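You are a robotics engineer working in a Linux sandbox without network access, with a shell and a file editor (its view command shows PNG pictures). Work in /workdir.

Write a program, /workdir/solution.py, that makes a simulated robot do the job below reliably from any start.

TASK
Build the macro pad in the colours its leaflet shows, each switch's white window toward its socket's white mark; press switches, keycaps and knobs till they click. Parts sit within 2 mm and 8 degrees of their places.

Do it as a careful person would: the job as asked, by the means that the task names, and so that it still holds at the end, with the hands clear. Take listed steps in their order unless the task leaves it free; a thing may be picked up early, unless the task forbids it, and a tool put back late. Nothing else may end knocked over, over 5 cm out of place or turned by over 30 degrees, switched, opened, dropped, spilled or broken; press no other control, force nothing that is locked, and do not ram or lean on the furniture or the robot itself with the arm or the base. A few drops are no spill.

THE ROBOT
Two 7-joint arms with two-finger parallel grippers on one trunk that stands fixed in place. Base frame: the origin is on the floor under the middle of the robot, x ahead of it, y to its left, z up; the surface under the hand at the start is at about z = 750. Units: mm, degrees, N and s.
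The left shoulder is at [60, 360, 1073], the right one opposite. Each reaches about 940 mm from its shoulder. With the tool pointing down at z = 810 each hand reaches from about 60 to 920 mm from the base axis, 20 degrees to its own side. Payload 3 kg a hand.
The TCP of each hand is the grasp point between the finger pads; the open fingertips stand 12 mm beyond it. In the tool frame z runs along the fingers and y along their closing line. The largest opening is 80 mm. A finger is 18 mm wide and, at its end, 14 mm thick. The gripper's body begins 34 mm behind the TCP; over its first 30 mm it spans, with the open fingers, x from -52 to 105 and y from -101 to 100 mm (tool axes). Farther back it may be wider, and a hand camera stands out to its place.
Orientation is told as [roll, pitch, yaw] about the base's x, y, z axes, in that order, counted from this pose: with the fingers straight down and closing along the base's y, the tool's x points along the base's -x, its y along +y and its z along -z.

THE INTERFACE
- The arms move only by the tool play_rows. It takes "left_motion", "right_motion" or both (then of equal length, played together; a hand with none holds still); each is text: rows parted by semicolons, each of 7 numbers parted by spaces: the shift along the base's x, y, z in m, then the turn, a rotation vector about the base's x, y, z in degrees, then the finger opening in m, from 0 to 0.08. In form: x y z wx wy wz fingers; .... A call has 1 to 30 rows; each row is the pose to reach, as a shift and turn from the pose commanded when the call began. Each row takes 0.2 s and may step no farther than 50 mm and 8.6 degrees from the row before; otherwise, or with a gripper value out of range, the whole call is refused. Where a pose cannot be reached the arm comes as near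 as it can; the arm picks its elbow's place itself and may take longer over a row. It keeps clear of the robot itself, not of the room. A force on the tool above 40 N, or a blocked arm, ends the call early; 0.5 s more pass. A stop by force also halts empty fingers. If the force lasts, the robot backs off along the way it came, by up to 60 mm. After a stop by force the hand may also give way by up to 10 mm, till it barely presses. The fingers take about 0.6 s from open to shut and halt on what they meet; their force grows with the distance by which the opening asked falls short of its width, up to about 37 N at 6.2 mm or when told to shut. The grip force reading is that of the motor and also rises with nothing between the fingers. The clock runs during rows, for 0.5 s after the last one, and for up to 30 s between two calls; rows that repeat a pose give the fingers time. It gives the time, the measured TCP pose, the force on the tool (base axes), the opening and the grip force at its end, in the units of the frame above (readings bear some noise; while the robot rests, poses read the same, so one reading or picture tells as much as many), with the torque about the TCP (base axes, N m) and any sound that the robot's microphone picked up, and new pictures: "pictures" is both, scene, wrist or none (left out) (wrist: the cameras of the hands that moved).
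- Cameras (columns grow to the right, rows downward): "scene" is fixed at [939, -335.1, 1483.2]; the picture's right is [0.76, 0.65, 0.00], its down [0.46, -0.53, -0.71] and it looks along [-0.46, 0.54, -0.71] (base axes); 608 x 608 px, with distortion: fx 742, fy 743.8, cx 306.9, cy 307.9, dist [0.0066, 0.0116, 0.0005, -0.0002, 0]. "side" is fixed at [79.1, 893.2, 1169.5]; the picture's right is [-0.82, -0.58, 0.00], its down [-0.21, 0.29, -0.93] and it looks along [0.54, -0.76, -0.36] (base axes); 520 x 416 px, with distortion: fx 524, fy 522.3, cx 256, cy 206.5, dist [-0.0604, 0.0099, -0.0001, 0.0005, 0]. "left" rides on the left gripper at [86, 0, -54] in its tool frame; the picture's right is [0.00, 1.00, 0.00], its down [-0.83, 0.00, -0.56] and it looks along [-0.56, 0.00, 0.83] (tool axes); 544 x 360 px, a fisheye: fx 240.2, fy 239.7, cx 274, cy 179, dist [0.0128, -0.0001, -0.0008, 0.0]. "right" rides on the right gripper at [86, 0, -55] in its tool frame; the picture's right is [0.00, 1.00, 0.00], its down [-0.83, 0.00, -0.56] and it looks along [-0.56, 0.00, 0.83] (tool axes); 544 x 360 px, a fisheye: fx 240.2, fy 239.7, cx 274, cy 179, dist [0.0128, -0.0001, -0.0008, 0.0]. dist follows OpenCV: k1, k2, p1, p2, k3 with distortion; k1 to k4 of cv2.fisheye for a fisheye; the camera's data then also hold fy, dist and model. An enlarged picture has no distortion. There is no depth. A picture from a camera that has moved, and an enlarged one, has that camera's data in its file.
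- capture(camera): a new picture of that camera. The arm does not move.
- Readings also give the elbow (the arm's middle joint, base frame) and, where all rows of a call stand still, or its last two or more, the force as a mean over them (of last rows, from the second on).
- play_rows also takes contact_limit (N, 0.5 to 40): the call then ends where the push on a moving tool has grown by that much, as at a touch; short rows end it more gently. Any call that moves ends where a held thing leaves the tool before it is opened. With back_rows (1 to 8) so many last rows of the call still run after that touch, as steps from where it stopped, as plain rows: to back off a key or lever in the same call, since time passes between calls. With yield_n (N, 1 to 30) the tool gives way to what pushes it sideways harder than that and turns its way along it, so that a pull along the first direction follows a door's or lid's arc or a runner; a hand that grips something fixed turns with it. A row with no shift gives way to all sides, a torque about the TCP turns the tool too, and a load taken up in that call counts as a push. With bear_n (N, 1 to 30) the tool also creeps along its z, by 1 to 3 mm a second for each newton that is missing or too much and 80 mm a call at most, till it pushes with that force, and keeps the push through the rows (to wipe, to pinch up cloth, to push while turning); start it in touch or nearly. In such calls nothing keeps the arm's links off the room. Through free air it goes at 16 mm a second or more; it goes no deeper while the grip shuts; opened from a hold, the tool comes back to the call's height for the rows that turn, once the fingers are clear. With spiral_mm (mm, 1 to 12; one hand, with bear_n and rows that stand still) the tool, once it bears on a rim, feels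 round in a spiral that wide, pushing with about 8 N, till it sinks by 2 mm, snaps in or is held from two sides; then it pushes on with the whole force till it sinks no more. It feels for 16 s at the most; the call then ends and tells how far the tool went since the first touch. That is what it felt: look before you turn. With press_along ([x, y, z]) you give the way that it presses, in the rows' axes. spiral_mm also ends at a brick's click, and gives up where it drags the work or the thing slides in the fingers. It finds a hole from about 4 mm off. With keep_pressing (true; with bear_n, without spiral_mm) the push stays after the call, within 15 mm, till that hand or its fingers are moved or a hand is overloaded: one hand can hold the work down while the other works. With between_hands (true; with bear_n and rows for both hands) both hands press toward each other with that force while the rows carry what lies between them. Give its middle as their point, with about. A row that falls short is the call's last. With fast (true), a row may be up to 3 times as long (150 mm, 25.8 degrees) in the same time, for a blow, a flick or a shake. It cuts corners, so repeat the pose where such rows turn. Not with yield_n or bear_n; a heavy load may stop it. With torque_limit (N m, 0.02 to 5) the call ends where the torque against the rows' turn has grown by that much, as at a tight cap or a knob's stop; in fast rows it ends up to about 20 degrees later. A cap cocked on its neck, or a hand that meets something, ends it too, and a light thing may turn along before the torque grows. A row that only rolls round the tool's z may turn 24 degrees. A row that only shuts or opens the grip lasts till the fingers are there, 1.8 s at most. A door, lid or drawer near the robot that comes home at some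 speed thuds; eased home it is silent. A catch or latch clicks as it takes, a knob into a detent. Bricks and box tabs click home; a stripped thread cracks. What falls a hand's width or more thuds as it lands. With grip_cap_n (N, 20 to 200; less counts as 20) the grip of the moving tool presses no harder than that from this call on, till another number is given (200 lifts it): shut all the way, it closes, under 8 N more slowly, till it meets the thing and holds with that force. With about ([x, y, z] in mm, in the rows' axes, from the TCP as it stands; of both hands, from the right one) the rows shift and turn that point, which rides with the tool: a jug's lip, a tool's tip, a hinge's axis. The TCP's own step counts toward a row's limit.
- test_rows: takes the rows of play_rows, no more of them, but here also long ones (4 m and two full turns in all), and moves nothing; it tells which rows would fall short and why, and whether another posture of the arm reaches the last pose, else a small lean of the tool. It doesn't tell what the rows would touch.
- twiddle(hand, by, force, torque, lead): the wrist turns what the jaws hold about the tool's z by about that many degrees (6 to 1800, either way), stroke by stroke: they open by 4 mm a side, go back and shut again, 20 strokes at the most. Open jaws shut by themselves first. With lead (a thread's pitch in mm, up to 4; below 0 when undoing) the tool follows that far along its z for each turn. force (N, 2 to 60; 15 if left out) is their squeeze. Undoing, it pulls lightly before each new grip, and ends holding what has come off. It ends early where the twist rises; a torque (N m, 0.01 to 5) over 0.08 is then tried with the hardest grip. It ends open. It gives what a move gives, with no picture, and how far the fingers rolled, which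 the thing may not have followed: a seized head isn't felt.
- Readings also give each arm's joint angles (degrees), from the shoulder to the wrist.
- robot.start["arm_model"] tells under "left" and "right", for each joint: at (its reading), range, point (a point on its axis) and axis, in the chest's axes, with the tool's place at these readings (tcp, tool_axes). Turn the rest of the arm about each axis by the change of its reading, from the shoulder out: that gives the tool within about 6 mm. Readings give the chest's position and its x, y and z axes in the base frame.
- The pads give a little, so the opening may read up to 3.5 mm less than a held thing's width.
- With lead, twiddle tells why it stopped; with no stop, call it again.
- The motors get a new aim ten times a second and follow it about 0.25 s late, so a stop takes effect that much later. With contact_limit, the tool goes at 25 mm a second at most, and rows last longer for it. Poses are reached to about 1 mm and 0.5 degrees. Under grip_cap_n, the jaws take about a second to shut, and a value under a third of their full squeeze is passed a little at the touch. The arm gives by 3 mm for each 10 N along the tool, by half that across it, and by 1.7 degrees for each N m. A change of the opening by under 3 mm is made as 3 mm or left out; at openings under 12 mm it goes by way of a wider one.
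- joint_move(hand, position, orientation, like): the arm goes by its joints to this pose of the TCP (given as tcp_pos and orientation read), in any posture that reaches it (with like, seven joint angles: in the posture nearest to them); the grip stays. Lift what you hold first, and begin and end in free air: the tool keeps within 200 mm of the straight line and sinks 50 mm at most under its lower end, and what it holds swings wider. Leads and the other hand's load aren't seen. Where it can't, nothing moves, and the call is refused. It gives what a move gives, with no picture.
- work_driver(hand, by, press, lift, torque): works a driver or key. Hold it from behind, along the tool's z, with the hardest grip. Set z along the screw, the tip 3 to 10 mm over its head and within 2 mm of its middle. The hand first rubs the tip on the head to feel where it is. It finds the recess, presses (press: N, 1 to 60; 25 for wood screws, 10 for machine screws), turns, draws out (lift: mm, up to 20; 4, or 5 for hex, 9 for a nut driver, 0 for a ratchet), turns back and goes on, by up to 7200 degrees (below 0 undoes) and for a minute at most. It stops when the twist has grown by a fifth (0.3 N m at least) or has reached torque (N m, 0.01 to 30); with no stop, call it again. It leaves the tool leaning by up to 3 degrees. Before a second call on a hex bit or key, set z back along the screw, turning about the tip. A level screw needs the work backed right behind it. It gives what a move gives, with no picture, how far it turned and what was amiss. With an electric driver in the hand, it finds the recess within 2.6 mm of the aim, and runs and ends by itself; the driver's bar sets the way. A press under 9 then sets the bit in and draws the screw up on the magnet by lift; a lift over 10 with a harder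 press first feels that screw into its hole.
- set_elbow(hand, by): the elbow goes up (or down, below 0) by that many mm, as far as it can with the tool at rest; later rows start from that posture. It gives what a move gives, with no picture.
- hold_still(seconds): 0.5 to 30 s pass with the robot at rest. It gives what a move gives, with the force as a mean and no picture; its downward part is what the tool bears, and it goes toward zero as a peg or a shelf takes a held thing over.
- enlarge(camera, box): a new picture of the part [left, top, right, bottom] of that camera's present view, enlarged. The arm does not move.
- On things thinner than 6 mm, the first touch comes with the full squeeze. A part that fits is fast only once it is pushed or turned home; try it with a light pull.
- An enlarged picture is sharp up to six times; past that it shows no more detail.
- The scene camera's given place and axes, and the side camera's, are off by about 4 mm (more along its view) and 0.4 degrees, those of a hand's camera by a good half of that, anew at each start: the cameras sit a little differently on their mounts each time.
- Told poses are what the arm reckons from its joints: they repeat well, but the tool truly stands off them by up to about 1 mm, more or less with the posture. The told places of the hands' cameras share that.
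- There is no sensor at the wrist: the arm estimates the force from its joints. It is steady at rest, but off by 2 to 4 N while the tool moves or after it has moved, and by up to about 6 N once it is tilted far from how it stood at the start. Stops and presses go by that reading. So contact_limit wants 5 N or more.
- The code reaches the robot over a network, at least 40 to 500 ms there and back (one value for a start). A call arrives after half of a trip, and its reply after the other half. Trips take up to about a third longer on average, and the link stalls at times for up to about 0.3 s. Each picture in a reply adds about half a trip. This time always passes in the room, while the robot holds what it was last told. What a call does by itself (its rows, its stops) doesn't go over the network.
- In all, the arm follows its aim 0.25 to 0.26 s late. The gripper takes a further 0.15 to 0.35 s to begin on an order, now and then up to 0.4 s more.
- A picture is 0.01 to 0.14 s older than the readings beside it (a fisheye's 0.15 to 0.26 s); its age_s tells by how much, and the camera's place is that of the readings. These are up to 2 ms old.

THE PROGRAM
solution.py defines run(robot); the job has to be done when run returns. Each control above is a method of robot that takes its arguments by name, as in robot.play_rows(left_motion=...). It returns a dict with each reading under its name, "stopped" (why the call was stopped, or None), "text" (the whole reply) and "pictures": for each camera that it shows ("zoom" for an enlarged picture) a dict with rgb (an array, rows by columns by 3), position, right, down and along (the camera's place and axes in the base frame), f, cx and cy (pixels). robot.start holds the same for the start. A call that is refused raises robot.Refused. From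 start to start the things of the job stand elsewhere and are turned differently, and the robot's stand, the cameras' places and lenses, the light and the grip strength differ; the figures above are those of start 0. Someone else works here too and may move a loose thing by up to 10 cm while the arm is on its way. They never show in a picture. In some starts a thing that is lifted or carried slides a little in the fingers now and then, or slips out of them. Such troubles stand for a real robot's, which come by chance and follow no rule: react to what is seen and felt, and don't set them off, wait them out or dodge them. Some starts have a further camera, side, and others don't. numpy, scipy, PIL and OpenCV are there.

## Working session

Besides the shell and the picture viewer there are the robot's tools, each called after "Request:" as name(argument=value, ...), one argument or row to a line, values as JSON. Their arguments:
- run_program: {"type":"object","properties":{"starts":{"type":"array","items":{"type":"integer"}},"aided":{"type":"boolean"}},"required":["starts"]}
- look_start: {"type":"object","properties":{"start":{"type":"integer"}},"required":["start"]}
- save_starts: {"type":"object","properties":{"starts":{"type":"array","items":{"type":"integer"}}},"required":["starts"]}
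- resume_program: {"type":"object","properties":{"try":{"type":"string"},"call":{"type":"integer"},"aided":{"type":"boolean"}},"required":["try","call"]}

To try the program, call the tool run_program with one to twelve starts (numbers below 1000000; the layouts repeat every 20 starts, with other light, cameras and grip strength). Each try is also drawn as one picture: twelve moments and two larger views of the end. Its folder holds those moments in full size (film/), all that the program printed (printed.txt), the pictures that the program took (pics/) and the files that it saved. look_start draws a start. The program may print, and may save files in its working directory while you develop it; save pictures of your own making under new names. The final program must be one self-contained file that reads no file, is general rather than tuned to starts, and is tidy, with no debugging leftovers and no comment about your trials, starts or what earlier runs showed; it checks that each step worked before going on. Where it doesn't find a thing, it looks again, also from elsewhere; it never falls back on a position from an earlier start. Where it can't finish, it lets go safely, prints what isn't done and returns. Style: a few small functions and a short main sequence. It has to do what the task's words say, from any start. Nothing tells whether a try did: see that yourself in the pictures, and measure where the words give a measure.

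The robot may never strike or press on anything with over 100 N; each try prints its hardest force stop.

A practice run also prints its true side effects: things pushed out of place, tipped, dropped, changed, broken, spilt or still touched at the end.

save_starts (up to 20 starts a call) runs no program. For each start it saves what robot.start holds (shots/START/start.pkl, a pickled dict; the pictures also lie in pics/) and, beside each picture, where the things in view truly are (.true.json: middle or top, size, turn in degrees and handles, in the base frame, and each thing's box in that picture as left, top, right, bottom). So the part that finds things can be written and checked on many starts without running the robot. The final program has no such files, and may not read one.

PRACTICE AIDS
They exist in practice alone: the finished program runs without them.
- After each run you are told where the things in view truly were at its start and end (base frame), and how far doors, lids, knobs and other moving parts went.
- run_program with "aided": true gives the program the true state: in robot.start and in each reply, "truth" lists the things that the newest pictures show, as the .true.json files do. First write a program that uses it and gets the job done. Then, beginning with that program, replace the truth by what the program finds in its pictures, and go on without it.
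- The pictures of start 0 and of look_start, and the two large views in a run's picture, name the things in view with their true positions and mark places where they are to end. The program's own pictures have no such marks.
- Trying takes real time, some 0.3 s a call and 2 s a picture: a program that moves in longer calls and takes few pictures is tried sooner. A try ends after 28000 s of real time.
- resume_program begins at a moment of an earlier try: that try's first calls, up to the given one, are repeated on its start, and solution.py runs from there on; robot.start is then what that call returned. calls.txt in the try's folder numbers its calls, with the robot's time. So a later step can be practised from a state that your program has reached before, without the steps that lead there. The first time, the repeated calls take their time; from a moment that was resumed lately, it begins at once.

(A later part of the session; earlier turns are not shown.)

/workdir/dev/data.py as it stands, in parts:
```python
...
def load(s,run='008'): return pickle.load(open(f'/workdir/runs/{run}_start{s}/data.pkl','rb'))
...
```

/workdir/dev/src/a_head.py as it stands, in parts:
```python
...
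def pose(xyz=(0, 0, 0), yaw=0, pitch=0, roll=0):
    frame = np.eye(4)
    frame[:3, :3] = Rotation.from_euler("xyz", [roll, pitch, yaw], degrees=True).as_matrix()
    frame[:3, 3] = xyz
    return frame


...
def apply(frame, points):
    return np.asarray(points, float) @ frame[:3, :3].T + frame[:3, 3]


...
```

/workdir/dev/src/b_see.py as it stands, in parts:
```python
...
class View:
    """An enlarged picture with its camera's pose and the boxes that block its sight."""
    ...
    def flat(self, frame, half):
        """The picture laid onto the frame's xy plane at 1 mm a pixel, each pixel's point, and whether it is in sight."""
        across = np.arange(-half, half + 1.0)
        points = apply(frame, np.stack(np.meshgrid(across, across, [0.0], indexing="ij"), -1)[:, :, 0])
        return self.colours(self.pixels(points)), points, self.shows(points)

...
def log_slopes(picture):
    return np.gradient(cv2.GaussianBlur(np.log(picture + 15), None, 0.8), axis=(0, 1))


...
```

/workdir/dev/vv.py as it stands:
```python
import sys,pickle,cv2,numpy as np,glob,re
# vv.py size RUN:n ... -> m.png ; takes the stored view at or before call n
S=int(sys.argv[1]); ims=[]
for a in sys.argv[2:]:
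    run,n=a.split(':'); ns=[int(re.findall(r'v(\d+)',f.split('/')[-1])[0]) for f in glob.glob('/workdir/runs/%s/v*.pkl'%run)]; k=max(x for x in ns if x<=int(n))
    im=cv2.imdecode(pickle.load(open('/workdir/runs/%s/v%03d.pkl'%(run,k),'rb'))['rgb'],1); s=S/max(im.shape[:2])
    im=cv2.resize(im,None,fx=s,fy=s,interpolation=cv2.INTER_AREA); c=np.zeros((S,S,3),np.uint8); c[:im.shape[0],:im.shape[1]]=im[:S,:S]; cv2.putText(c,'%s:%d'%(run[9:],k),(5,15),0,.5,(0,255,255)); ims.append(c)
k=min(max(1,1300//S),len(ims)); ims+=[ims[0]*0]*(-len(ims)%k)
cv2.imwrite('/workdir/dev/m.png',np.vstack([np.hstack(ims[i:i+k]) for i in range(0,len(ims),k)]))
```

View /workdir/dev/m.png

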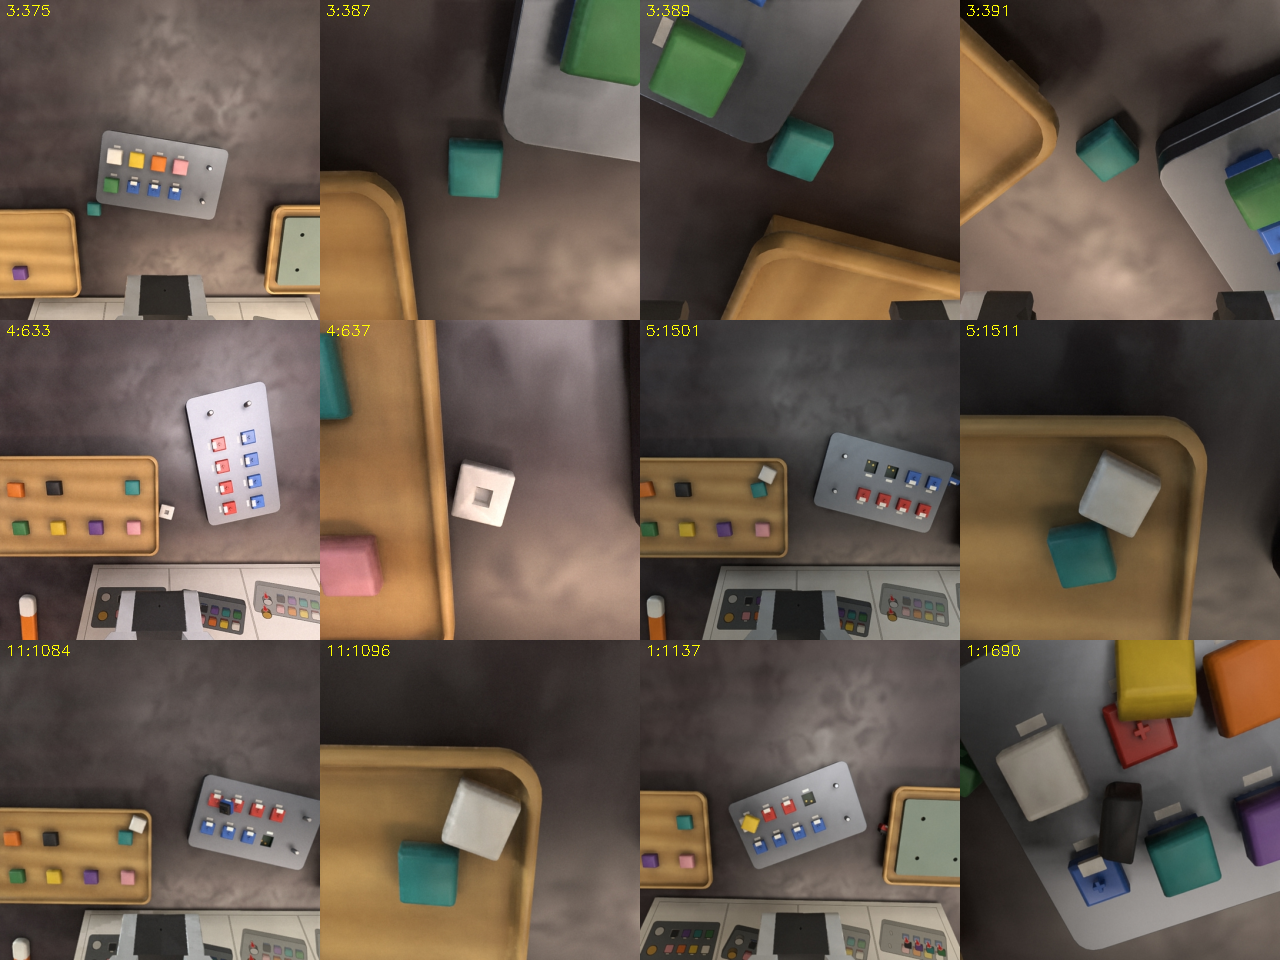

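```bash
cd /workdir && grep -h -B2 ' DROP' runs/025_start{4,11}/log.txt | cut -c1-190; python - <<'E'
import pickle,cv2,glob,re,numpy as np
for n in (375,387):
    v=pickle.load(open('/workdir/runs/025_start3/v%03d.pkl'%n,'rb')); print(cv2.imdecode(v['rgb'],1).shape, v['focal'], v['pose'][:3,3].round(), v['pose'][:3,2].round(2), v['hand'][:3,3].round())
# 'fine' steps away from trays/case
for d in glob.glob('/workdir/runs/025_start*'):
    L=open(d+'/log.txt').read().split('\n'); part=None
    for i,l in enumerate(L):
        if ' ===== ' in l: part=l.split('=====')[1]
        if 'click' in l and 'heard' in l:
            k=[x for x in L[max(0,i-40):i] if ' LYING' in x or ' fine ' in x]
            print(d[-8:],part,l[:60],'|',k[-1][:80] if k else '')
E
```

```text
#2470    . l t5057 [395.40 -31.50 800.20|r0.0 p0.0 y-125.4] err [ -1.31   0.25 -23.8 ] gap 0.00 F [2.6, -2.3, 1.7]  ['stopped in row 2 (left hand): the held thing left the tool; the commande
#2471    . l t5062 [596.50 186.90 831.30|r-0.1 p0.0 y12.7] err [0.28 0.54 0.03] gap 0.00 F [3.8, -3.5, 0.8]  
#2471 DROP white keycap [596.50 186.90 831.30|r-0.1 p0.0 y12.7]
--
#5538    . l t8475 [338.30 52.70 824.00|r0.2 p0.1 y-179.9] err [-0.34  0.04  0.  ] gap 21.20 F [1.5, -2.6, -3.6]  
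#5539    . l t8477 [426.30 193.70 827.60|r-0.1 p-0.2 y-135.2] err [ -62.6 -101.7   -3. ] gap 0.00 F [0.7, -2.0, -2.3]  ['stopped in row 6 (left hand): the held thing left the tool; the comma
#5539 DROP gold knob [426.30 193.70 827.60|r-0.1 p-0.2 y-135.2]
--
#5651    . l t8663 [336.70 55.20 823.90|r-0.1 p0.1 y-89.8] err [-0.37  0.4  -0.1 ] gap 21.40 F [1.9, -0.3, -1.3]  
#5652    . l t8665 [411.60 143.70 825.80|r-0.4 p-0.0 y-95.8] err [-120.81 -141.13   -3.86] gap 0.00 F [2.1, -2.1, -1.2]  ['stopped in row 4 (left hand): the held thing left the tool; the com
#5652 DROP silver knob [411.60 143.70 825.80|r-0.4 p-0.0 y-95.8]
(544, 544, 3) 449.2 [ 430.   89. 1108.] [ 0.25 -0.   -0.97] [ 493.   91. 1030.]
(544, 544, 3) 687.0 [495.  -0. 891.] [ 0.57 -0.   -0.82] [580.   1. 839.]
5_start1  black keycap (21, -18) #2554    . r t4311 [536.60 -446.00 779.00|r0.0 p0.0 y89.3] e | #2551 fine [536.76 -446.29 756.99|r0.0 p0.0 y89.2] 0.63
5_start1  silver knob (58, -22) #2969    . r t5010 [560.00 -440.60 778.50|r0.1 p0.0 y-0.4] e | #2963 LYING [551.56 -440.87 756.46|r0.1 p75.2 y-0.3] 0.59 tilt 75.22
5_start1  silver knob (58, -22) #2982    . r t5029 [564.40 -440.60 779.40|r0.1 p0.1 y-0.4] e | #2963 LYING [551.56 -440.87 756.46|r0.1 p75.2 y-0.3] 0.59 tilt 75.22
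5_start1  silver knob (58, -22) #2988    . r t5043 [559.70 -441.20 778.40|r0.2 p-0.4 y179.7] | #2963 LYING [551.56 -440.87 756.46|r0.1 p75.2 y-0.3] 0.59 tilt 75.22
5_start1  silver knob (58, -22) #2993    . r t5051 [564.40 -441.30 779.30|r0.1 p0.3 y179.6]  | #2963 LYING [551.56 -440.87 756.46|r0.1 p75.2 y-0.3] 0.59 tilt 75.22
5_start1  silver knob (58, -22) #3014    . r t5088 [534.60 -442.40 779.20|r-0.1 p0.1 y-0.5]  | #3003 LYING [531.69 -441.99 757.35|r-0.0 p74.1 y-0.4] 0.56 tilt 74.06
5_start1  silver knob (58, -22) #3029    . r t5113 [541.00 -442.00 779.30|r0.6 p-0.3 y179.3] | #3003 LYING [531.69 -441.99 757.35|r-0.0 p74.1 y-0.4] 0.56 tilt 74.06
5_start3  silver knob (58, -22) #767    . r t1278 [562.90 -440.00 779.90|r-0.2 p-0.2 y0.3] e | #761 LYING [574.97 -439.66 761.77|r-171.3 p77.2 y9.0] 0.65 tilt 102.62
5_start3  silver knob (58, -22) #779    . r t1297 [566.90 -439.10 780.00|r-0.2 p-0.2 y0.4] e | #761 LYING [574.97 -439.66 761.77|r-171.3 p77.2 y9.0] 0.65 tilt 102.62
5_start3  silver knob (58, -22) #787    . r t1313 [562.60 -439.40 779.60|r0.4 p0.5 y-179.5]  | #761 LYING [574.97 -439.66 761.77|r-171.3 p77.2 y9.0] 0.65 tilt 102.62
5_start3  silver knob (58, -22) #1135    . r t1905 [561.20 -440.90 778.20|r-0.5 p-0.2 y0.9]  | #1129 LYING [574.90 -439.56 762.20|r179.4 p76.5 y0.5] 0.62 tilt 103.53
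5_start3  silver knob (58, -22) #1148    . r t1924 [568.40 -439.10 780.00|r0.0 p-0.1 y1.0] e | #1129 LYING [574.90 -439.56 762.20|r179.4 p76.5 y0.5] 0.62 tilt 103.53
5_start3  silver knob (58, -22) #1155    . r t1939 [562.40 -439.60 779.10|r0.6 p0.2 y-178.9] | #1129 LYING [574.90 -439.56 762.20|r179.4 p76.5 y0.5] 0.62 tilt 103.53
5_start4  red switch (21, 18) #349    . r t689 [566.80 -390.00 779.10|r0.3 p-0.1 y94.1] er | #345 LYING [566.15 -389.04 764.10|r-2.8 p23.6 y-87.1] 0.60 tilt 23.75
5_start4  red switch (21, 18) #354    . r t698 [566.90 -395.10 779.00|r-0.2 p0.0 y94.2] er | #345 LYING [566.15 -389.04 764.10|r-2.8 p23.6 y-87.1] 0.60 tilt 23.75
5_start4  red switch (21, 18) #360    . r t713 [566.90 -390.40 779.30|r0.6 p0.0 y-85.8] er | #345 LYING [566.15 -389.04 764.10|r-2.8 p23.6 y-87.1] 0.60 tilt 23.75
5_start4  red switch (21, 18) #366    . r t724 [567.50 -395.50 779.50|r0.1 p-0.2 y-85.8] e | #345 LYING [566.15 -389.04 764.10|r-2.8 p23.6 y-87.1] 0.60 tilt 23.75
5_start4  red switch (21, 18) #374    . r t742 [567.00 -385.80 780.10|r-0.5 p0.2 y94.0] er | #345 LYING [566.15 -389.04 764.10|r-2.8 p23.6 y-87.1] 0.60 tilt 23.75
5_start4  red switch (21, 18) #389    . r t772 [563.20 -394.70 780.20|r0.1 p0.1 y3.4] err  | #385 LYING [569.42 -394.27 764.71|r-10.1 p38.7 y177.0] 0.60 tilt 39.83
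5_start4  red switch (21, 18) #394    . r t782 [568.00 -394.80 780.30|r0.2 p-0.1 y3.4] err | #385 LYING [569.42 -394.27 764.71|r-10.1 p38.7 y177.0] 0.60 tilt 39.83
5_start4  red switch (21, 18) #399    . r t791 [572.10 -394.50 780.30|r0.1 p0.0 y3.4] err  | #385 LYING [569.42 -394.27 764.71|r-10.1 p38.7 y177.0] 0.60 tilt 39.83
5_start4  red switch (21, 18) #407    . r t809 [562.80 -394.30 779.70|r-0.2 p0.0 y-176.6]  | #385 LYING [569.42 -394.27 764.71|r-10.1 p38.7 y177.0] 0.60 tilt 39.83
5_start4  red switch (21, 18) #412    . r t820 [568.30 -389.40 779.20|r-0.1 p-0.2 y86.9] e | #385 LYING [569.42 -394.27 764.71|r-10.1 p38.7 y177.0] 0.60 tilt 39.83
5_start4  white keycap (-60, 18) #898    . r t1754 [570.10 -343.50 778.80|r-0.1 p0.4 y89.4] e | #894 fine [570.31 -343.11 758.29|r0.0 p0.0 y89.6] 0.67
5_start4  white keycap (-60, 18) #910    . r t1782 [571.40 -343.60 778.50|r0.2 p0.0 y89.7] er | #905 LYING [571.38 -342.51 763.84|r1.4 p15.7 y-89.8] 0.64 tilt 15.80
5_start4  white keycap (-60, 18) #926    . r t1813 [369.50 45.10 779.10|r0.1 p0.1 y55.3] err  | #922 fine [369.12 44.53 760.58|r0.0 p0.0 y55.3] 0.66
5_start4  white keycap (-60, 18) #983    . l t1934 [370.10 45.70 779.00|r0.5 p-3.8 y-126.1] e | #976 LYING [368.61 43.29 763.12|r-4.3 p25.9 y51.9] 0.67 tilt 26.25
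5_start4  white keycap (-60, 18) #989    . l t1945 [369.80 45.80 778.50|r0.5 p-0.2 y-126.0] e | #976 LYING [368.61 43.29 763.12|r-4.3 p25.9 y51.9] 0.67 tilt 26.25
5_start4  white keycap (-60, 18) #994    . l t1954 [372.70 49.20 778.80|r0.0 p0.0 y-126.0] er | #976 LYING [368.61 43.29 763.12|r-4.3 p25.9 y51.9] 0.67 tilt 26.25
5_start4  white keycap (-60, 18) #1002    . l t1972 [371.50 48.30 780.80|r0.2 p22.4 y53.8] er | #976 LYING [368.61 43.29 763.12|r-4.3 p25.9 y51.9] 0.67 tilt 26.25
5_start4  white keycap (-60, 18) #1010    . l t1990 [366.70 42.10 779.40|r0.0 p0.1 y-126.2] e | #976 LYING [368.61 43.29 763.12|r-4.3 p25.9 y51.9] 0.67 tilt 26.25
5_start4  white keycap (-60, 18) #1023    . l t2018 [392.20 29.70 781.90|r-0.2 p29.2 y-34.9]  | #1019 LYING [385.63 34.17 762.93|r-1.6 p39.5 y-35.9] 0.63 tilt 39.57
5_start4  white keycap (-60, 18) #1030    . l t2034 [389.20 31.30 780.40|r0.4 p-10.1 y145.1]  | #1019 LYING [385.63 34.17 762.93|r-1.6 p39.5 y-35.9] 0.63 tilt 39.57
5_start4  white keycap (-60, 18) #1038    . l t2052 [389.40 32.10 778.80|r-0.3 p-0.2 y-35.0]  | #1019 LYING [385.63 34.17 762.93|r-1.6 p39.5 y-35.9] 0.63 tilt 39.57
5_start4  white keycap (-60, 18) #1046    . l t2070 [388.90 32.40 779.20|r0.0 p-0.1 y145.1] e | #1019 LYING [385.63 34.17 762.93|r-1.6 p39.5 y-35.9] 0.63 tilt 39.57
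5_start4  white keycap (-60, 18) #1054    . l t2087 [383.80 35.20 779.30|r-0.3 p0.0 y-34.7] e | #1019 LYING [385.63 34.17 762.93|r-1.6 p39.5 y-35.9] 0.63 tilt 39.57
5_start4  white keycap (-60, 18) #1076    . l t2134 [377.90 11.10 780.60|r0.0 p-10.1 y144.0]  | #1071 LYING [373.33 14.34 762.44|r-5.2 p39.1 y-39.2] 0.68 tilt 39.42
5_start4  white keycap (-60, 18) #1084    . l t2152 [380.00 9.80 782.20|r-0.0 p29.2 y-35.9] e | #1071 LYING [373.33 14.34 762.44|r-5.2 p39.1 y-39.2] 0.68 tilt 39.42
5_start4  white keycap (-60, 18) #1090    . l t2163 [371.80 16.20 780.40|r0.0 p0.1 y-35.8] er | #1071 LYING [373.33 14.34 762.44|r-5.2 p39.1 y-39.2] 0.68 tilt 39.42
5_start4  white keycap (-60, 18) #1097    . l t2175 [376.20 13.10 779.40|r0.0 p0.1 y-35.8] er | #1071 LYING [373.33 14.34 762.44|r-5.2 p39.1 y-39.2] 0.68 tilt 39.42
5_start4  white keycap (-60, 18) #1128    . l t2242 [362.60 -10.50 779.60|r-0.0 p0.4 y-35.5]  | #1123 LYING [359.12 -8.88 763.35|r-4.7 p40.1 y-38.3] 0.65 tilt 40.38
5_start4  white keycap (-60, 18) #1136    . l t2259 [361.70 -11.20 779.70|r0.0 p-0.2 y145.0]  | #1123 LYING [359.12 -8.88 763.35|r-4.7 p40.1 y-38.3] 0.65 tilt 40.38
5_start4  white keycap (-60, 18) #1144    . l t2277 [358.40 -7.50 780.20|r0.1 p0.1 y-35.3] er | #1123 LYING [359.12 -8.88 763.35|r-4.7 p40.1 y-38.3] 0.65 tilt 40.38
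5_start4  white keycap (-60, 18) #1149    . l t2286 [366.70 -13.20 780.30|r0.1 p0.1 y-35.3] e | #1123 LYING [359.12 -8.88 763.35|r-4.7 p40.1 y-38.3] 0.65 tilt 40.38
5_start4  white keycap (-60, 18) #1157    . l t2304 [358.40 -8.50 780.00|r-0.1 p-0.2 y145.0]  | #1123 LYING [359.12 -8.88 763.35|r-4.7 p40.1 y-38.3] 0.65 tilt 40.38
5_start4  white keycap (-60, 18) #1218    . l t2434 [397.60 -33.90 779.40|r-0.1 p-0.1 y-123.5 | #1213 LYING [397.48 -34.01 770.23|r-178.8 p5.4 y-123.3] 0.65 tilt 174.44
5_start4  white keycap (-60, 18) #1223    . l t2444 [400.60 -29.90 779.00|r-0.1 p-0.1 y-123.5 | #1213 LYING [397.48 -34.01 770.23|r-178.8 p5.4 y-123.3] 0.65 tilt 174.44
5_start4  white keycap (-60, 18) #1230    . l t2458 [402.40 -36.80 779.70|r-0.0 p-0.2 y-33.3] | #1213 LYING [397.48 -34.01 770.23|r-178.8 p5.4 y-123.3] 0.65 tilt 174.44
5_start4  white keycap (-60, 18) #1236    . l t2471 [395.80 -37.70 780.40|r-0.1 p-0.1 y-123.3 | #1213 LYING [397.48 -34.01 770.23|r-178.8 p5.4 y-123.3] 0.65 tilt 174.44
5_start4  white keycap (-60, 18) #1243    . l t2486 [403.00 -37.00 779.60|r0.0 p-0.1 y146.6]  | #1213 LYING [397.48 -34.01 770.23|r-178.8 p5.4 y-123.3] 0.65 tilt 174.44
5_start4  white keycap (-60, 18) #1362    . l t2716 [366.70 -10.90 779.80|r0.0 p0.2 y-124.3]  | #1357 LYING [365.43 -12.90 763.48|r-4.4 p26.9 y54.0] 0.65 tilt 27.19
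5_start4  white keycap (-60, 18) #1367    . l t2725 [364.00 -14.80 780.30|r0.0 p0.2 y-124.3]  | #1357 LYING [365.43 -12.90 763.48|r-4.4 p26.9 y54.0] 0.65 tilt 27.19
5_start4  white keycap (-60, 18) #1372    . l t2735 [368.80 -6.90 780.00|r0.0 p0.2 y-124.3] e | #1357 LYING [365.43 -12.90 763.48|r-4.4 p26.9 y54.0] 0.65 tilt 27.19
5_start4  white keycap (-60, 18) #1377    . l t2747 [367.00 -10.90 779.60|r-0.0 p-0.1 y-36.0] | #1357 LYING [365.43 -12.90 763.48|r-4.4 p26.9 y54.0] 0.65 tilt 27.19
5_start4  white keycap (-60, 18) #1385    . l t2765 [366.50 -11.60 779.30|r0.1 p0.0 y144.0] e | #1357 LYING [365.43 -12.90 763.48|r-4.4 p26.9 y54.0] 0.65 tilt 27.19
5_start4  white keycap (-60, 18) #1394    . l t2787 [384.70 -23.60 779.60|r0.0 p-0.1 y-124.6] | #1391 fine [384.32 -23.68 759.64|r0.0 p0.0 y-124.5] 0.61
5_start4  white keycap (-60, 18) #1405    . l t2813 [385.90 -24.10 779.20|r0.0 p0.1 y-37.5] e | #1401 LYING [383.19 -22.43 762.84|r-7.9 p39.9 y-42.5] 0.62 tilt 40.56
5_start4  white keycap (-60, 18) #1412    . l t2825 [382.10 -21.20 779.60|r-0.1 p0.1 y-37.5]  | #1401 LYING [383.19 -22.43 762.84|r-7.9 p39.9 y-42.5] 0.62 tilt 40.56
5_start4  white keycap (-60, 18) #1418    . l t2840 [385.80 -24.20 779.30|r-0.2 p0.2 y142.6]  | #1401 LYING [383.19 -22.43 762.84|r-7.9 p39.9 y-42.5] 0.62 tilt 40.56
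5_start4  white keycap (-60, 18) #1429    . l t2864 [389.90 -27.30 780.00|r0.2 p-0.4 y-37.4]  | #1401 LYING [383.19 -22.43 762.84|r-7.9 p39.9 y-42.5] 0.62 tilt 40.56
5_start4  white keycap (-60, 18) #1443    . l t2894 [430.20 4.00 779.40|r0.0 p0.2 y-128.6] er | #1438 LYING [428.36 4.71 761.61|r13.1 p7.0 y52.8] 0.63 tilt 14.86
5_start4  white keycap (-60, 18) #1450    . l t2906 [427.20 0.10 779.10|r-0.1 p0.3 y-128.7] e | #1438 LYING [428.36 4.71 761.61|r13.1 p7.0 y52.8] 0.63 tilt 14.86
5_start4  white keycap (-60, 18) #1456    . l t2917 [432.80 7.40 779.40|r0.0 p0.2 y-128.7] er | #1438 LYING [428.36 4.71 761.61|r13.1 p7.0 y52.8] 0.63 tilt 14.86
5_start4  white keycap (-60, 18) #1462    . l t2932 [430.10 3.80 779.20|r0.2 p-0.1 y51.2] err | #1438 LYING [428.36 4.71 761.61|r13.1 p7.0 y52.8] 0.63 tilt 14.86
5_start4  white keycap (-60, 18) #1467    . l t2943 [433.80 1.40 779.20|r-0.1 p0.2 y-37.0] er | #1438 LYING [428.36 4.71 761.61|r13.1 p7.0 y52.8] 0.63 tilt 14.86
5_start4  white keycap (-60, 18) #1491    . l t2995 [386.30 9.20 782.00|r-0.2 p-33.0 y-123.8] | #1486 LYING [383.24 5.35 768.96|r-179.6 p1.6 y-123.9] 0.68 tilt 178.36
5_start4  white keycap (-60, 18) #1496    . l t3007 [389.20 0.70 781.50|r0.1 p52.1 y-34.0] er | #1486 LYING [383.24 5.35 768.96|r-179.6 p1.6 y-123.9] 0.68 tilt 178.36
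5_start4  white keycap (-60, 18) #1504    . l t3024 [387.60 2.40 782.40|r0.3 p-33.0 y146.1] e | #1486 LYING [383.24 5.35 768.96|r-179.6 p1.6 y-123.9] 0.68 tilt 178.36
5_start4  white keycap (-60, 18) #1509    . l t3036 [383.30 5.20 779.20|r-0.1 p-0.1 y-124.1]  | #1486 LYING [383.24 5.35 768.96|r-179.6 p1.6 y-123.9] 0.68 tilt 178.36
5_start4  white keycap (-60, 18) #1514    . l t3048 [387.80 1.90 779.50|r0.0 p0.1 y-33.9] err | #1486 LYING [383.24 5.35 768.96|r-179.6 p1.6 y-123.9] 0.68 tilt 178.36
5_start4  white keycap (-60, 18) #1540    . l t3103 [432.30 1.20 779.10|r0.0 p0.0 y-124.5] er | #1533 LYING [433.40 1.03 769.23|r176.8 p-1.4 y-124.5] 0.66 tilt 176.45
5_start4  white keycap (-60, 18) #1547    . l t3115 [436.00 4.60 779.20|r-0.1 p0.0 y-124.5] e | #1533 LYING [433.40 1.03 769.23|r176.8 p-1.4 y-124.5] 0.66 tilt 176.45
5_start4  white keycap (-60, 18) #1552    . l t3127 [436.90 -2.10 779.40|r0.0 p-0.2 y-34.7] e | #1533 LYING [433.40 1.03 769.23|r176.8 p-1.4 y-124.5] 0.66 tilt 176.45
5_start4  white keycap (-60, 18) #1558    . l t3142 [437.40 -2.60 779.40|r0.0 p0.2 y145.7] er | #1533 LYING [433.40 1.03 769.23|r176.8 p-1.4 y-124.5] 0.66 tilt 176.45
5_start4  white keycap (-60, 18) #1566    . l t3159 [433.80 1.30 779.40|r-0.1 p-0.4 y-35.0] e | #1533 LYING [433.40 1.03 769.23|r176.8 p-1.4 y-124.5] 0.66 tilt 176.45
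5_start4  white keycap (-60, 18) #1592    . l t3214 [396.80 18.80 782.10|r0.3 p52.1 y-122.8]  | #1585 LYING [400.61 25.31 770.35|r179.6 p-13.9 y-123.2] 0.63 tilt 166.08
5_start4  white keycap (-60, 18) #1598    . l t3226 [402.60 28.30 779.70|r0.3 p0.1 y-123.1] e | #1585 LYING [400.61 25.31 770.35|r179.6 p-13.9 y-123.2] 0.63 tilt 166.08
5_start4  white keycap (-60, 18) #1603    . l t3236 [399.60 24.40 779.70|r0.3 p0.1 y-123.1] e | #1585 LYING [400.61 25.31 770.35|r179.6 p-13.9 y-123.2] 0.63 tilt 166.08
5_start4  white keycap (-60, 18) #1610    . l t3250 [395.90 26.30 781.70|r-0.2 p-33.2 y-33.1] | #1585 LYING [400.61 25.31 770.35|r179.6 p-13.9 y-123.2] 0.63 tilt 166.08
5_start4  white keycap (-60, 18) #1639    . l t3315 [388.80 3.30 779.70|r0.1 p-3.6 y-122.9] e | #1632 LYING [387.15 1.94 763.17|r1.5 p26.0 y57.6] 0.65 tilt 26.01
5_start4  white keycap (-60, 18) #1644    . l t3325 [389.00 3.20 779.50|r0.0 p0.2 y-122.9] er | #1632 LYING [387.15 1.94 763.17|r1.5 p26.0 y57.6] 0.65 tilt 26.01
5_start4  white keycap (-60, 18) #1651    . l t3337 [386.70 -0.40 779.30|r0.0 p0.2 y-122.9] e | #1632 LYING [387.15 1.94 763.17|r1.5 p26.0 y57.6] 0.65 tilt 26.01
5_start4  white keycap (-60, 18) #1658    . l t3349 [392.80 7.20 780.20|r0.0 p0.2 y-122.9] er | #1632 LYING [387.15 1.94 763.17|r1.5 p26.0 y57.6] 0.65 tilt 26.01
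5_start4  white keycap (-60, 18) #1665    . l t3364 [390.30 1.80 780.90|r0.1 p10.1 y-32.3] er | #1632 LYING [387.15 1.94 763.17|r1.5 p26.0 y57.6] 0.65 tilt 26.01
5_start4  white keycap (-60, 18) #1675    . l t3383 [390.80 1.20 779.30|r-0.1 p0.1 y-123.7] e | #1671 fine [390.50 2.03 760.57|r0.0 p0.0 y-123.7] 0.73
5_start4  white keycap (-60, 18) #1689    . l t3417 [393.40 0.40 780.70|r0.0 p-10.0 y145.2] e | #1682 LYING [388.87 3.11 763.17|r-3.6 p39.4 y-37.2] 0.67 tilt 39.51
5_start4  white keycap (-60, 18) #1697    . l t3435 [395.30 -0.60 782.00|r0.3 p29.0 y-34.9] e | #1682 LYING [388.87 3.11 763.17|r-3.6 p39.4 y-37.2] 0.67 tilt 39.51
5_start4  white keycap (-60, 18) #1702    . l t3445 [387.60 3.80 780.20|r-0.2 p0.3 y-34.9] er | #1682 LYING [388.87 3.11 763.17|r-3.6 p39.4 y-37.2] 0.67 tilt 39.51
5_start4  white keycap (-60, 18) #1709    . l t3457 [392.50 1.70 779.40|r0.2 p0.1 y-34.8] err | #1682 LYING [388.87 3.11 763.17|r-3.6 p39.4 y-37.2] 0.67 tilt 39.51
5_start4  white keycap (-60, 18) #1771    . l t3587 [441.70 -2.60 779.10|r-0.2 p0.0 y-125.3]  | #1765 LYING [440.01 -4.48 762.92|r-3.3 p25.9 y53.4] 0.63 tilt 26.08
5_start4  white keycap (-60, 18) #1778    . l t3599 [444.20 1.50 779.30|r-0.2 p0.0 y-125.3] e | #1765 LYING [440.01 -4.48 762.92|r-3.3 p25.9 y53.4] 0.63 tilt 26.08
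5_start4  white keycap (-60, 18) #1783    . l t3609 [438.40 -7.00 779.50|r-0.2 p0.0 y-125.2]  | #1765 LYING [440.01 -4.48 762.92|r-3.3 p25.9 y53.4] 0.63 tilt 26.08
5_start4  white keycap (-60, 18) #1789    . l t3624 [440.80 -2.70 779.40|r0.0 p0.1 y55.0] err | #1765 LYING [440.01 -4.48 762.92|r-3.3 p25.9 y53.4] 0.63 tilt 26.08
5_start4  white keycap (-60, 18) #1795    . l t3637 [446.10 -5.90 779.20|r-0.4 p0.0 y-36.3] e | #1765 LYING [440.01 -4.48 762.92|r-3.3 p25.9 y53.4] 0.63 tilt 26.08
5_start4  white keycap (-60, 18) #1809    . l t3668 [410.50 -11.80 780.20|r-0.1 p0.1 y-124.1] | #1804 LYING [409.91 -13.24 763.70|r-0.1 p26.5 y56.0] 0.73 tilt 26.47
5_start4  white keycap (-60, 18) #1814    . l t3678 [408.20 -15.80 780.00|r-0.1 p0.1 y-124.1] | #1804 LYING [409.91 -13.24 763.70|r-0.1 p26.5 y56.0] 0.73 tilt 26.47
5_start4  white keycap (-60, 18) #1827    . l t3705 [411.50 -12.00 780.00|r0.0 p0.2 y56.0] er | #1804 LYING [409.91 -13.24 763.70|r-0.1 p26.5 y56.0] 0.73 tilt 26.47
5_start4  white keycap (-60, 18) #1832    . l t3716 [411.20 -12.30 780.40|r0.1 p0.1 y-33.9] e | #1804 LYING [409.91 -13.24 763.70|r-0.1 p26.5 y56.0] 0.73 tilt 26.47
5_start4  white keycap (-60, 18) #1845    . l t3743 [381.10 -20.30 779.10|r-0.1 p0.1 y-37.2]  | #1841 LYING [381.97 -21.73 764.84|r-16.2 p7.5 y52.8] 0.66 tilt 17.82
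5_start4  white keycap (-60, 18) #1846    . l t3745 [381.30 -20.30 778.80|r0.0 p0.0 y-37.1] e | #1841 LYING [381.97 -21.73 764.84|r-16.2 p7.5 y52.8] 0.66 tilt 17.82
5_start4  white keycap (-60, 18) #1877    . l t3814 [388.50 31.90 781.30|r0.0 p-33.0 y-41.5]  | #1871 LYING [393.96 27.70 770.11|r-172.3 p-30.1 y134.6] 0.64 tilt 149.02
5_start4  white keycap (-60, 18) #1888    . l t3838 [387.80 24.50 780.90|r0.0 p52.0 y-135.6]  | #1871 LYING [393.96 27.70 770.11|r-172.3 p-30.1 y134.6] 0.64 tilt 149.02
5_start4  white keycap (-60, 18) #1895    . l t3853 [387.60 32.50 778.40|r-0.4 p-0.1 y-41.7]  | #1871 LYING [393.96 27.70 770.11|r-172.3 p-30.1 y134.6] 0.64 tilt 149.02
5_start4  white keycap (-60, 18) #1901    . l t3868 [387.70 31.20 778.60|r0.0 p0.0 y138.4] er | #1871 LYING [393.96 27.70 770.11|r-172.3 p-30.1 y134.6] 0.64 tilt 149.02
5_start4  white keycap (-60, 18) #1918    . l t3906 [395.40 -2.70 779.10|r-0.1 p0.0 y-127.0]  | #1911 LYING [394.03 -4.68 763.45|r-2.6 p26.6 y51.6] 0.66 tilt 26.71
5_start4  white keycap (-60, 18) #1923    . l t3916 [398.70 0.80 779.90|r-0.1 p0.1 y-127.0] e | #1911 LYING [394.03 -4.68 763.45|r-2.6 p26.6 y51.6] 0.66 tilt 26.71
5_start4  white keycap (-60, 18) #1930    . l t3928 [392.60 -7.20 780.00|r0.0 p0.0 y-127.4] e | #1911 LYING [394.03 -4.68 763.45|r-2.6 p26.6 y51.6] 0.66 tilt 26.71
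5_start4  white keycap (-60, 18) #1936    . l t3943 [395.30 -3.10 779.20|r-0.2 p0.0 y52.7] er | #1911 LYING [394.03 -4.68 763.45|r-2.6 p26.6 y51.6] 0.66 tilt 26.71
5_start4  white keycap (-60, 18) #1941    . l t3953 [398.40 0.50 779.30|r-0.3 p0.0 y52.7] err | #1911 LYING [394.03 -4.68 763.45|r-2.6 p26.6 y51.6] 0.66 tilt 26.71
5_start4  white keycap (-60, 18) #1969    . l t4012 [393.60 28.70 779.10|r0.1 p-3.4 y-126.7]  | #1962 LYING [392.44 26.71 763.36|r-3.3 p25.8 y51.7] 0.66 tilt 26.03
5_start4  white keycap (-60, 18) #1976    . l t4024 [394.00 28.50 778.80|r0.0 p-0.3 y-127.1]  | #1962 LYING [392.44 26.71 763.36|r-3.3 p25.8 y51.7] 0.66 tilt 26.03
5_start4  white keycap (-60, 18) #1982    . l t4039 [395.50 30.90 781.10|r0.1 p22.6 y53.2] er | #1962 LYING [392.44 26.71 763.36|r-3.3 p25.8 y51.7] 0.66 tilt 26.03
5_start4  white keycap (-60, 18) #1990    . l t4056 [397.10 32.60 778.90|r0.0 p0.1 y-126.7] e | #1962 LYING [392.44 26.71 763.36|r-3.3 p25.8 y51.7] 0.66 tilt 26.03
5_start4  white keycap (-60, 18) #1996    . l t4071 [393.60 28.70 778.70|r0.2 p-0.2 y52.8] er | #1962 LYING [392.44 26.71 763.36|r-3.3 p25.8 y51.7] 0.66 tilt 26.03
5_start4  white keycap (-60, 18) #2011    . l t4103 [410.10 17.00 780.60|r-0.2 p-3.7 y-126.4] | #2005 LYING [409.03 14.78 763.52|r-1.9 p26.4 y52.6] 0.68 tilt 26.49
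5_start4  white keycap (-60, 18) #2022    . l t4127 [413.00 19.00 782.20|r0.2 p22.8 y53.4] er | #2005 LYING [409.03 14.78 763.52|r-1.9 p26.4 y52.6] 0.68 tilt 26.49
5_start4  white keycap (-60, 18) #2030    . l t4145 [412.70 20.50 779.80|r0.0 p0.2 y-126.7] e | #2005 LYING [409.03 14.78 763.52|r-1.9 p26.4 y52.6] 0.68 tilt 26.49
5_start4  white keycap (-60, 18) #2035    . l t4154 [407.10 12.20 780.20|r0.0 p0.2 y-126.7] e | #2005 LYING [409.03 14.78 763.52|r-1.9 p26.4 y52.6] 0.68 tilt 26.49
5_start4  white keycap (-60, 18) #2051    . l t4189 [429.90 2.60 779.80|r0.0 p0.0 y-125.8] er | #2044 LYING [428.33 1.36 763.57|r-0.0 p26.9 y54.0] 0.72 tilt 26.88
5_start4  white keycap (-60, 18) #2057    . l t4200 [433.60 6.50 780.00|r0.0 p0.0 y-125.9] er | #2044 LYING [428.33 1.36 763.57|r-0.0 p26.9 y54.0] 0.72 tilt 26.88
5_start4  white keycap (-60, 18) #2064    . l t4212 [426.80 -0.90 779.00|r0.1 p0.0 y-125.9] e | #2044 LYING [428.33 1.36 763.57|r-0.0 p26.9 y54.0] 0.72 tilt 26.88
5_start4  white keycap (-60, 18) #2072    . l t4230 [432.40 6.80 780.20|r0.0 p-0.1 y54.0] err | #2044 LYING [428.33 1.36 763.57|r-0.0 p26.9 y54.0] 0.72 tilt 26.88
5_start4  white keycap (-60, 18) #2077    . l t4239 [430.00 3.00 779.90|r0.0 p-0.1 y54.1] err | #2044 LYING [428.33 1.36 763.57|r-0.0 p26.9 y54.0] 0.72 tilt 26.88
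5_start4  white keycap (-60, 18) #2091    . l t4268 [415.70 13.20 779.10|r-0.1 p0.0 y-37.1] e | #2086 LYING [412.95 15.58 762.21|r-4.0 p40.3 y-39.7] 0.69 tilt 40.49
5_start4  white keycap (-60, 18) #2096    . l t4277 [411.80 16.70 779.30|r-0.1 p0.0 y-37.1] e | #2086 LYING [412.95 15.58 762.21|r-4.0 p40.3 y-39.7] 0.69 tilt 40.49
5_start4  white keycap (-60, 18) #2102    . l t4292 [415.80 13.40 779.00|r-0.1 p0.0 y143.1] e | #2086 LYING [412.95 15.58 762.21|r-4.0 p40.3 y-39.7] 0.69 tilt 40.49
5_start4  white keycap (-60, 18) #2109    . l t4309 [419.50 10.60 779.30|r-0.6 p-0.2 y-37.2]  | #2086 LYING [412.95 15.58 762.21|r-4.0 p40.3 y-39.7] 0.69 tilt 40.49
5_start4  white keycap (-60, 18) #2115    . l t4324 [411.70 16.90 779.60|r0.1 p0.1 y143.1] er | #2086 LYING [412.95 15.58 762.21|r-4.0 p40.3 y-39.7] 0.69 tilt 40.49
5_start4  white keycap (-60, 18) #2168    . l t4434 [404.30 -37.00 780.20|r-0.1 p0.1 y-125.1] | #2163 LYING [404.49 -37.21 768.61|r176.4 p1.7 y-125.2] 0.62 tilt 175.98
5_start4  white keycap (-60, 18) #2173    . l t4446 [404.20 -37.10 779.20|r-0.1 p-0.1 y-35.4] | #2163 LYING [404.49 -37.21 768.61|r176.4 p1.7 y-125.2] 0.62 tilt 175.98
5_start4  white keycap (-60, 18) #2178    . l t4455 [399.90 -33.90 780.20|r-0.1 p-0.1 y-34.8] | #2163 LYING [404.49 -37.21 768.61|r176.4 p1.7 y-125.2] 0.62 tilt 175.98
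5_start4  white keycap (-60, 18) #2184    . l t4470 [404.90 -37.10 778.90|r0.1 p0.3 y144.6] e | #2163 LYING [404.49 -37.21 768.61|r176.4 p1.7 y-125.2] 0.62 tilt 175.98
5_start4  white keycap (-60, 18) #2199    . l t4503 [423.30 -50.70 779.20|r-0.4 p-0.2 y-125.6 | #2197 fine [422.53 -50.24 760.15|r0.0 p0.0 y-125.6] 0.65
5_start4  white keycap (-60, 18) #2211    . l t4532 [422.10 -50.60 779.00|r-0.1 p0.1 y-125.2] | #2206 LYING [421.51 -50.97 769.47|r-177.6 p6.1 y-125.0] 0.61 tilt 173.45
5_start4  white keycap (-60, 18) #2225    . l t4561 [424.70 -47.70 779.10|r0.0 p0.1 y-125.1]  | #2206 LYING [421.51 -50.97 769.47|r-177.6 p6.1 y-125.0] 0.61 tilt 173.45
5_start4  white keycap (-60, 18) #2230    . l t4573 [426.20 -53.90 779.60|r0.0 p0.1 y145.0] e | #2206 LYING [421.51 -50.97 769.47|r-177.6 p6.1 y-125.0] 0.61 tilt 173.45
5_start4  white keycap (-60, 18) #2236    . l t4588 [422.40 -50.40 779.90|r0.0 p0.0 y-34.8] e | #2206 LYING [421.51 -50.97 769.47|r-177.6 p6.1 y-125.0] 0.61 tilt 173.45
5_start4  white keycap (-60, 18) #2249    . l t4614 [440.90 -34.90 780.00|r-0.0 p0.2 y-37.4]  | #2245 LYING [437.99 -32.36 759.86|r-10.4 p3.3 y52.5] 0.62 tilt 10.94
5_start4  white keycap (-60, 18) #2256    . l t4628 [437.90 -30.80 778.70|r-0.1 p0.0 y-126.7] | #2245 LYING [437.99 -32.36 759.86|r-10.4 p3.3 y52.5] 0.62 tilt 10.94
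5_start4  white keycap (-60, 18) #2261    . l t4640 [441.50 -35.30 780.10|r0.0 p0.0 y142.5] e | #2245 LYING [437.99 -32.36 759.86|r-10.4 p3.3 y52.5] 0.62 tilt 10.94
5_start4  white keycap (-60, 18) #2269    . l t4658 [437.50 -32.10 780.30|r-0.2 p0.0 y-37.8]  | #2245 LYING [437.99 -32.36 759.86|r-10.4 p3.3 y52.5] 0.62 tilt 10.94
5_start4  white keycap (-60, 18) #2274    . l t4669 [434.30 -36.30 779.50|r-0.1 p0.0 y-126.6] | #2245 LYING [437.99 -32.36 759.86|r-10.4 p3.3 y52.5] 0.62 tilt 10.94
5_start4  white keycap (-60, 18) #2374    . l t4853 [453.00 -14.80 779.80|r0.0 p0.0 y-126.4]  | #2370 fine [452.02 -13.77 759.30|r0.0 p0.0 y-126.3] 0.66
5_start4  white keycap (-60, 18) #2387    . l t4884 [452.40 -13.30 779.40|r-0.2 p0.0 y-130.1] | #2381 LYING [451.17 -12.52 761.33|r12.9 p6.9 y51.3] 0.66 tilt 14.59
5_start4  white keycap (-60, 18) #2392    . l t4893 [455.70 -9.40 779.40|r-0.2 p0.0 y-130.1]  | #2381 LYING [451.17 -12.52 761.33|r12.9 p6.9 y51.3] 0.66 tilt 14.59
5_start4  white keycap (-60, 18) #2398    . l t4908 [452.50 -13.30 779.50|r0.0 p0.0 y49.6] er | #2381 LYING [451.17 -12.52 761.33|r12.9 p6.9 y51.3] 0.66 tilt 14.59
5_start4  white keycap (-60, 18) #2405    . l t4924 [449.60 -17.00 779.70|r-0.2 p0.0 y-130.2] | #2381 LYING [451.17 -12.52 761.33|r12.9 p6.9 y51.3] 0.66 tilt 14.59
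5_start4  white keycap (-60, 18) #2412    . l t4939 [456.40 -15.70 779.50|r-0.2 p0.0 y-38.4]  | #2381 LYING [451.17 -12.52 761.33|r12.9 p6.9 y51.3] 0.66 tilt 14.59
5_start4  white keycap (-60, 18) #2432    . l t4982 [421.00 8.90 780.00|r0.0 p-0.1 y-125.6] e | #2425 LYING [420.57 9.03 768.97|r177.7 p1.1 y-125.6] 0.69 tilt 177.47
5_start4  white keycap (-60, 18) #2438    . l t4993 [423.70 12.70 779.70|r0.0 p-0.1 y-125.5]  | #2425 LYING [420.57 9.03 768.97|r177.7 p1.1 y-125.6] 0.69 tilt 177.47
5_start4  white keycap (-60, 18) #2445    . l t5008 [416.20 11.40 779.70|r-0.2 p0.2 y-35.5] e | #2425 LYING [420.57 9.03 768.97|r177.7 p1.1 y-125.6] 0.69 tilt 177.47
5_start4  white keycap (-60, 18) #2451    . l t5019 [421.00 8.80 779.20|r-0.2 p0.2 y-35.5] er | #2425 LYING [420.57 9.03 768.97|r177.7 p1.1 y-125.6] 0.69 tilt 177.47
5_start4  white keycap (-60, 18) #2458    . l t5033 [418.50 4.50 780.30|r0.1 p-0.3 y-125.7] e | #2425 LYING [420.57 9.03 768.97|r177.7 p1.1 y-125.6] 0.69 tilt 177.47
5_start4  orange keycap (-6, 18) #2524    . l t5174 [371.10 49.40 779.20|r-0.1 p51.1 y-55.0]  | #2513 LYING [569.51 -99.48 785.74|r172.6 p-0.3 y179.7] 0.82 tilt 172.58
5_start4  orange keycap (-6, 18) #2545    . l t5219 [370.30 50.20 780.00|r0.1 p51.9 y-55.0] e | #2534 LYING [355.66 66.60 759.63|r-3.5 p87.8 y117.1] 0.73 tilt 87.77
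5_start4  purple keycap (-6, -18) #2785    . l t5671 [370.50 49.40 779.50|r-0.2 p51.1 y-55.1]  | #2776 LYING [521.48 221.44 781.90|r162.3 p87.3 y-67.4] 0.74 tilt 92.55
```

```bash
cd /workdir && python dev/vv.py 430 025_start1:205 025_start1:212 025_start1:216 025_start1:1341 025_start1:1343 025_start1:1345
```

```text
(no output)
```

View /workdir/dev/m.png

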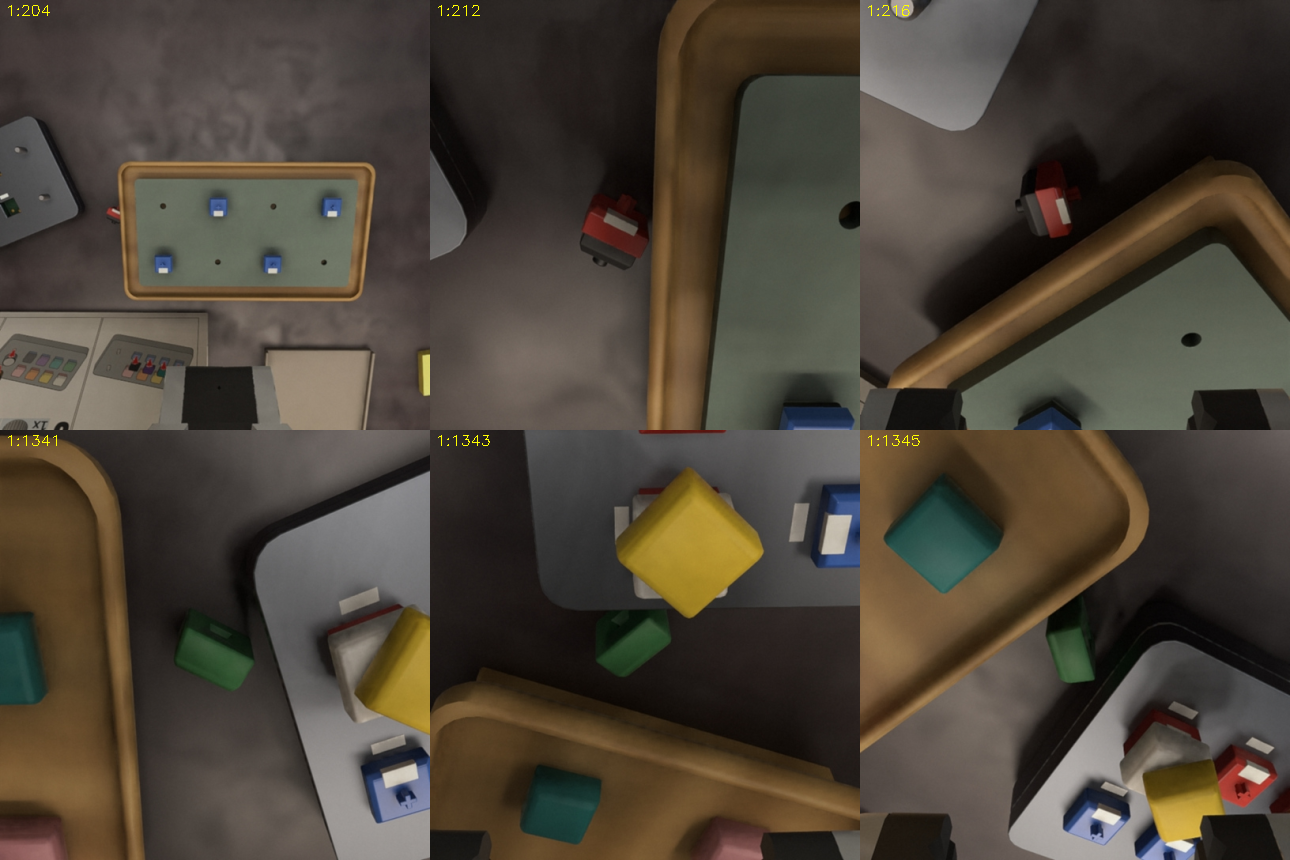

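```bash
cd /workdir/dev && cat > t_relief.py <<'E'
import sys,glob,re,pickle,cv2,numpy as np
exec(open('src/a_head.py').read()+open('src/b_see.py').read())
def load(run,n):
    d=pickle.load(open('/workdir/runs/%s/v%03d.pkl'%(run,n),'rb')); v=View.__new__(View)
    v.rgb=cv2.imdecode(d['rgb'],1)[...,::-1].astype(np.float32); v.focal,v.centre,v.told,v.pose,v.blocks=d['focal'],d['centre'],d['told'],d['pose'],d['blocks']; return v
def three(run,n):
    ns=sorted(int(re.findall(r'v(\d+)',f.split('/')[-1])[0]) for f in glob.glob('/workdir/runs/%s/v*.pkl'%run)); return [load(run,k) for k in [x for x in ns if x<=n][-3:]]
if __name__=='__main__':
  out=[]
  for a in sys.argv[1:]:
    run,n=a.split(':'); run='025_start'+run; V=three(run,int(n)); found=pickle.load(open('/workdir/runs/%s/f%03d_lying.pkl'%(run,int(n)),'rb')); m=apply(found,(0,0,4))
    H=np.full((73,73),750.)
    for h in range(755,800,3):
        E=[]
        for v in V:
            pic,_,seen=v.flat(pose((*m[:2],h)),36); E.append(np.where(seen,np.linalg.norm(log_slopes(pic),axis=(0,3)),np.nan))
        E=np.array(E); ok=(np.nan_to_num(E,nan=1).min(0)>0.07)&(np.isfinite(E).sum(0)>=2)
        H[ok]=h
    pic=V[0].flat(pose((*m[:2],781)),36)[0]
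    a=cv2.resize(np.uint8(np.clip(pic*1.3,0,255))[...,::-1],None,fx=2.2,fy=2.2); b=cv2.resize(cv2.applyColorMap(np.uint8((H-750)*5),cv2.COLORMAP_JET),None,fx=2.2,fy=2.2,interpolation=0)
    out.append(np.hstack([a,b]))
  out+=[out[0]*0]*(-len(out)%4); cv2.imwrite('m.png',np.vstack([np.hstack(out[i:i+4]) for i in range(0,len(out),4)]))
E
python t_relief.py 1:216 1:1345 1:2612 1:862 3:391 4:641 5:1515 11:1100 1:1694 4:2734 11:68 10:605
```

```text
(no output)
```

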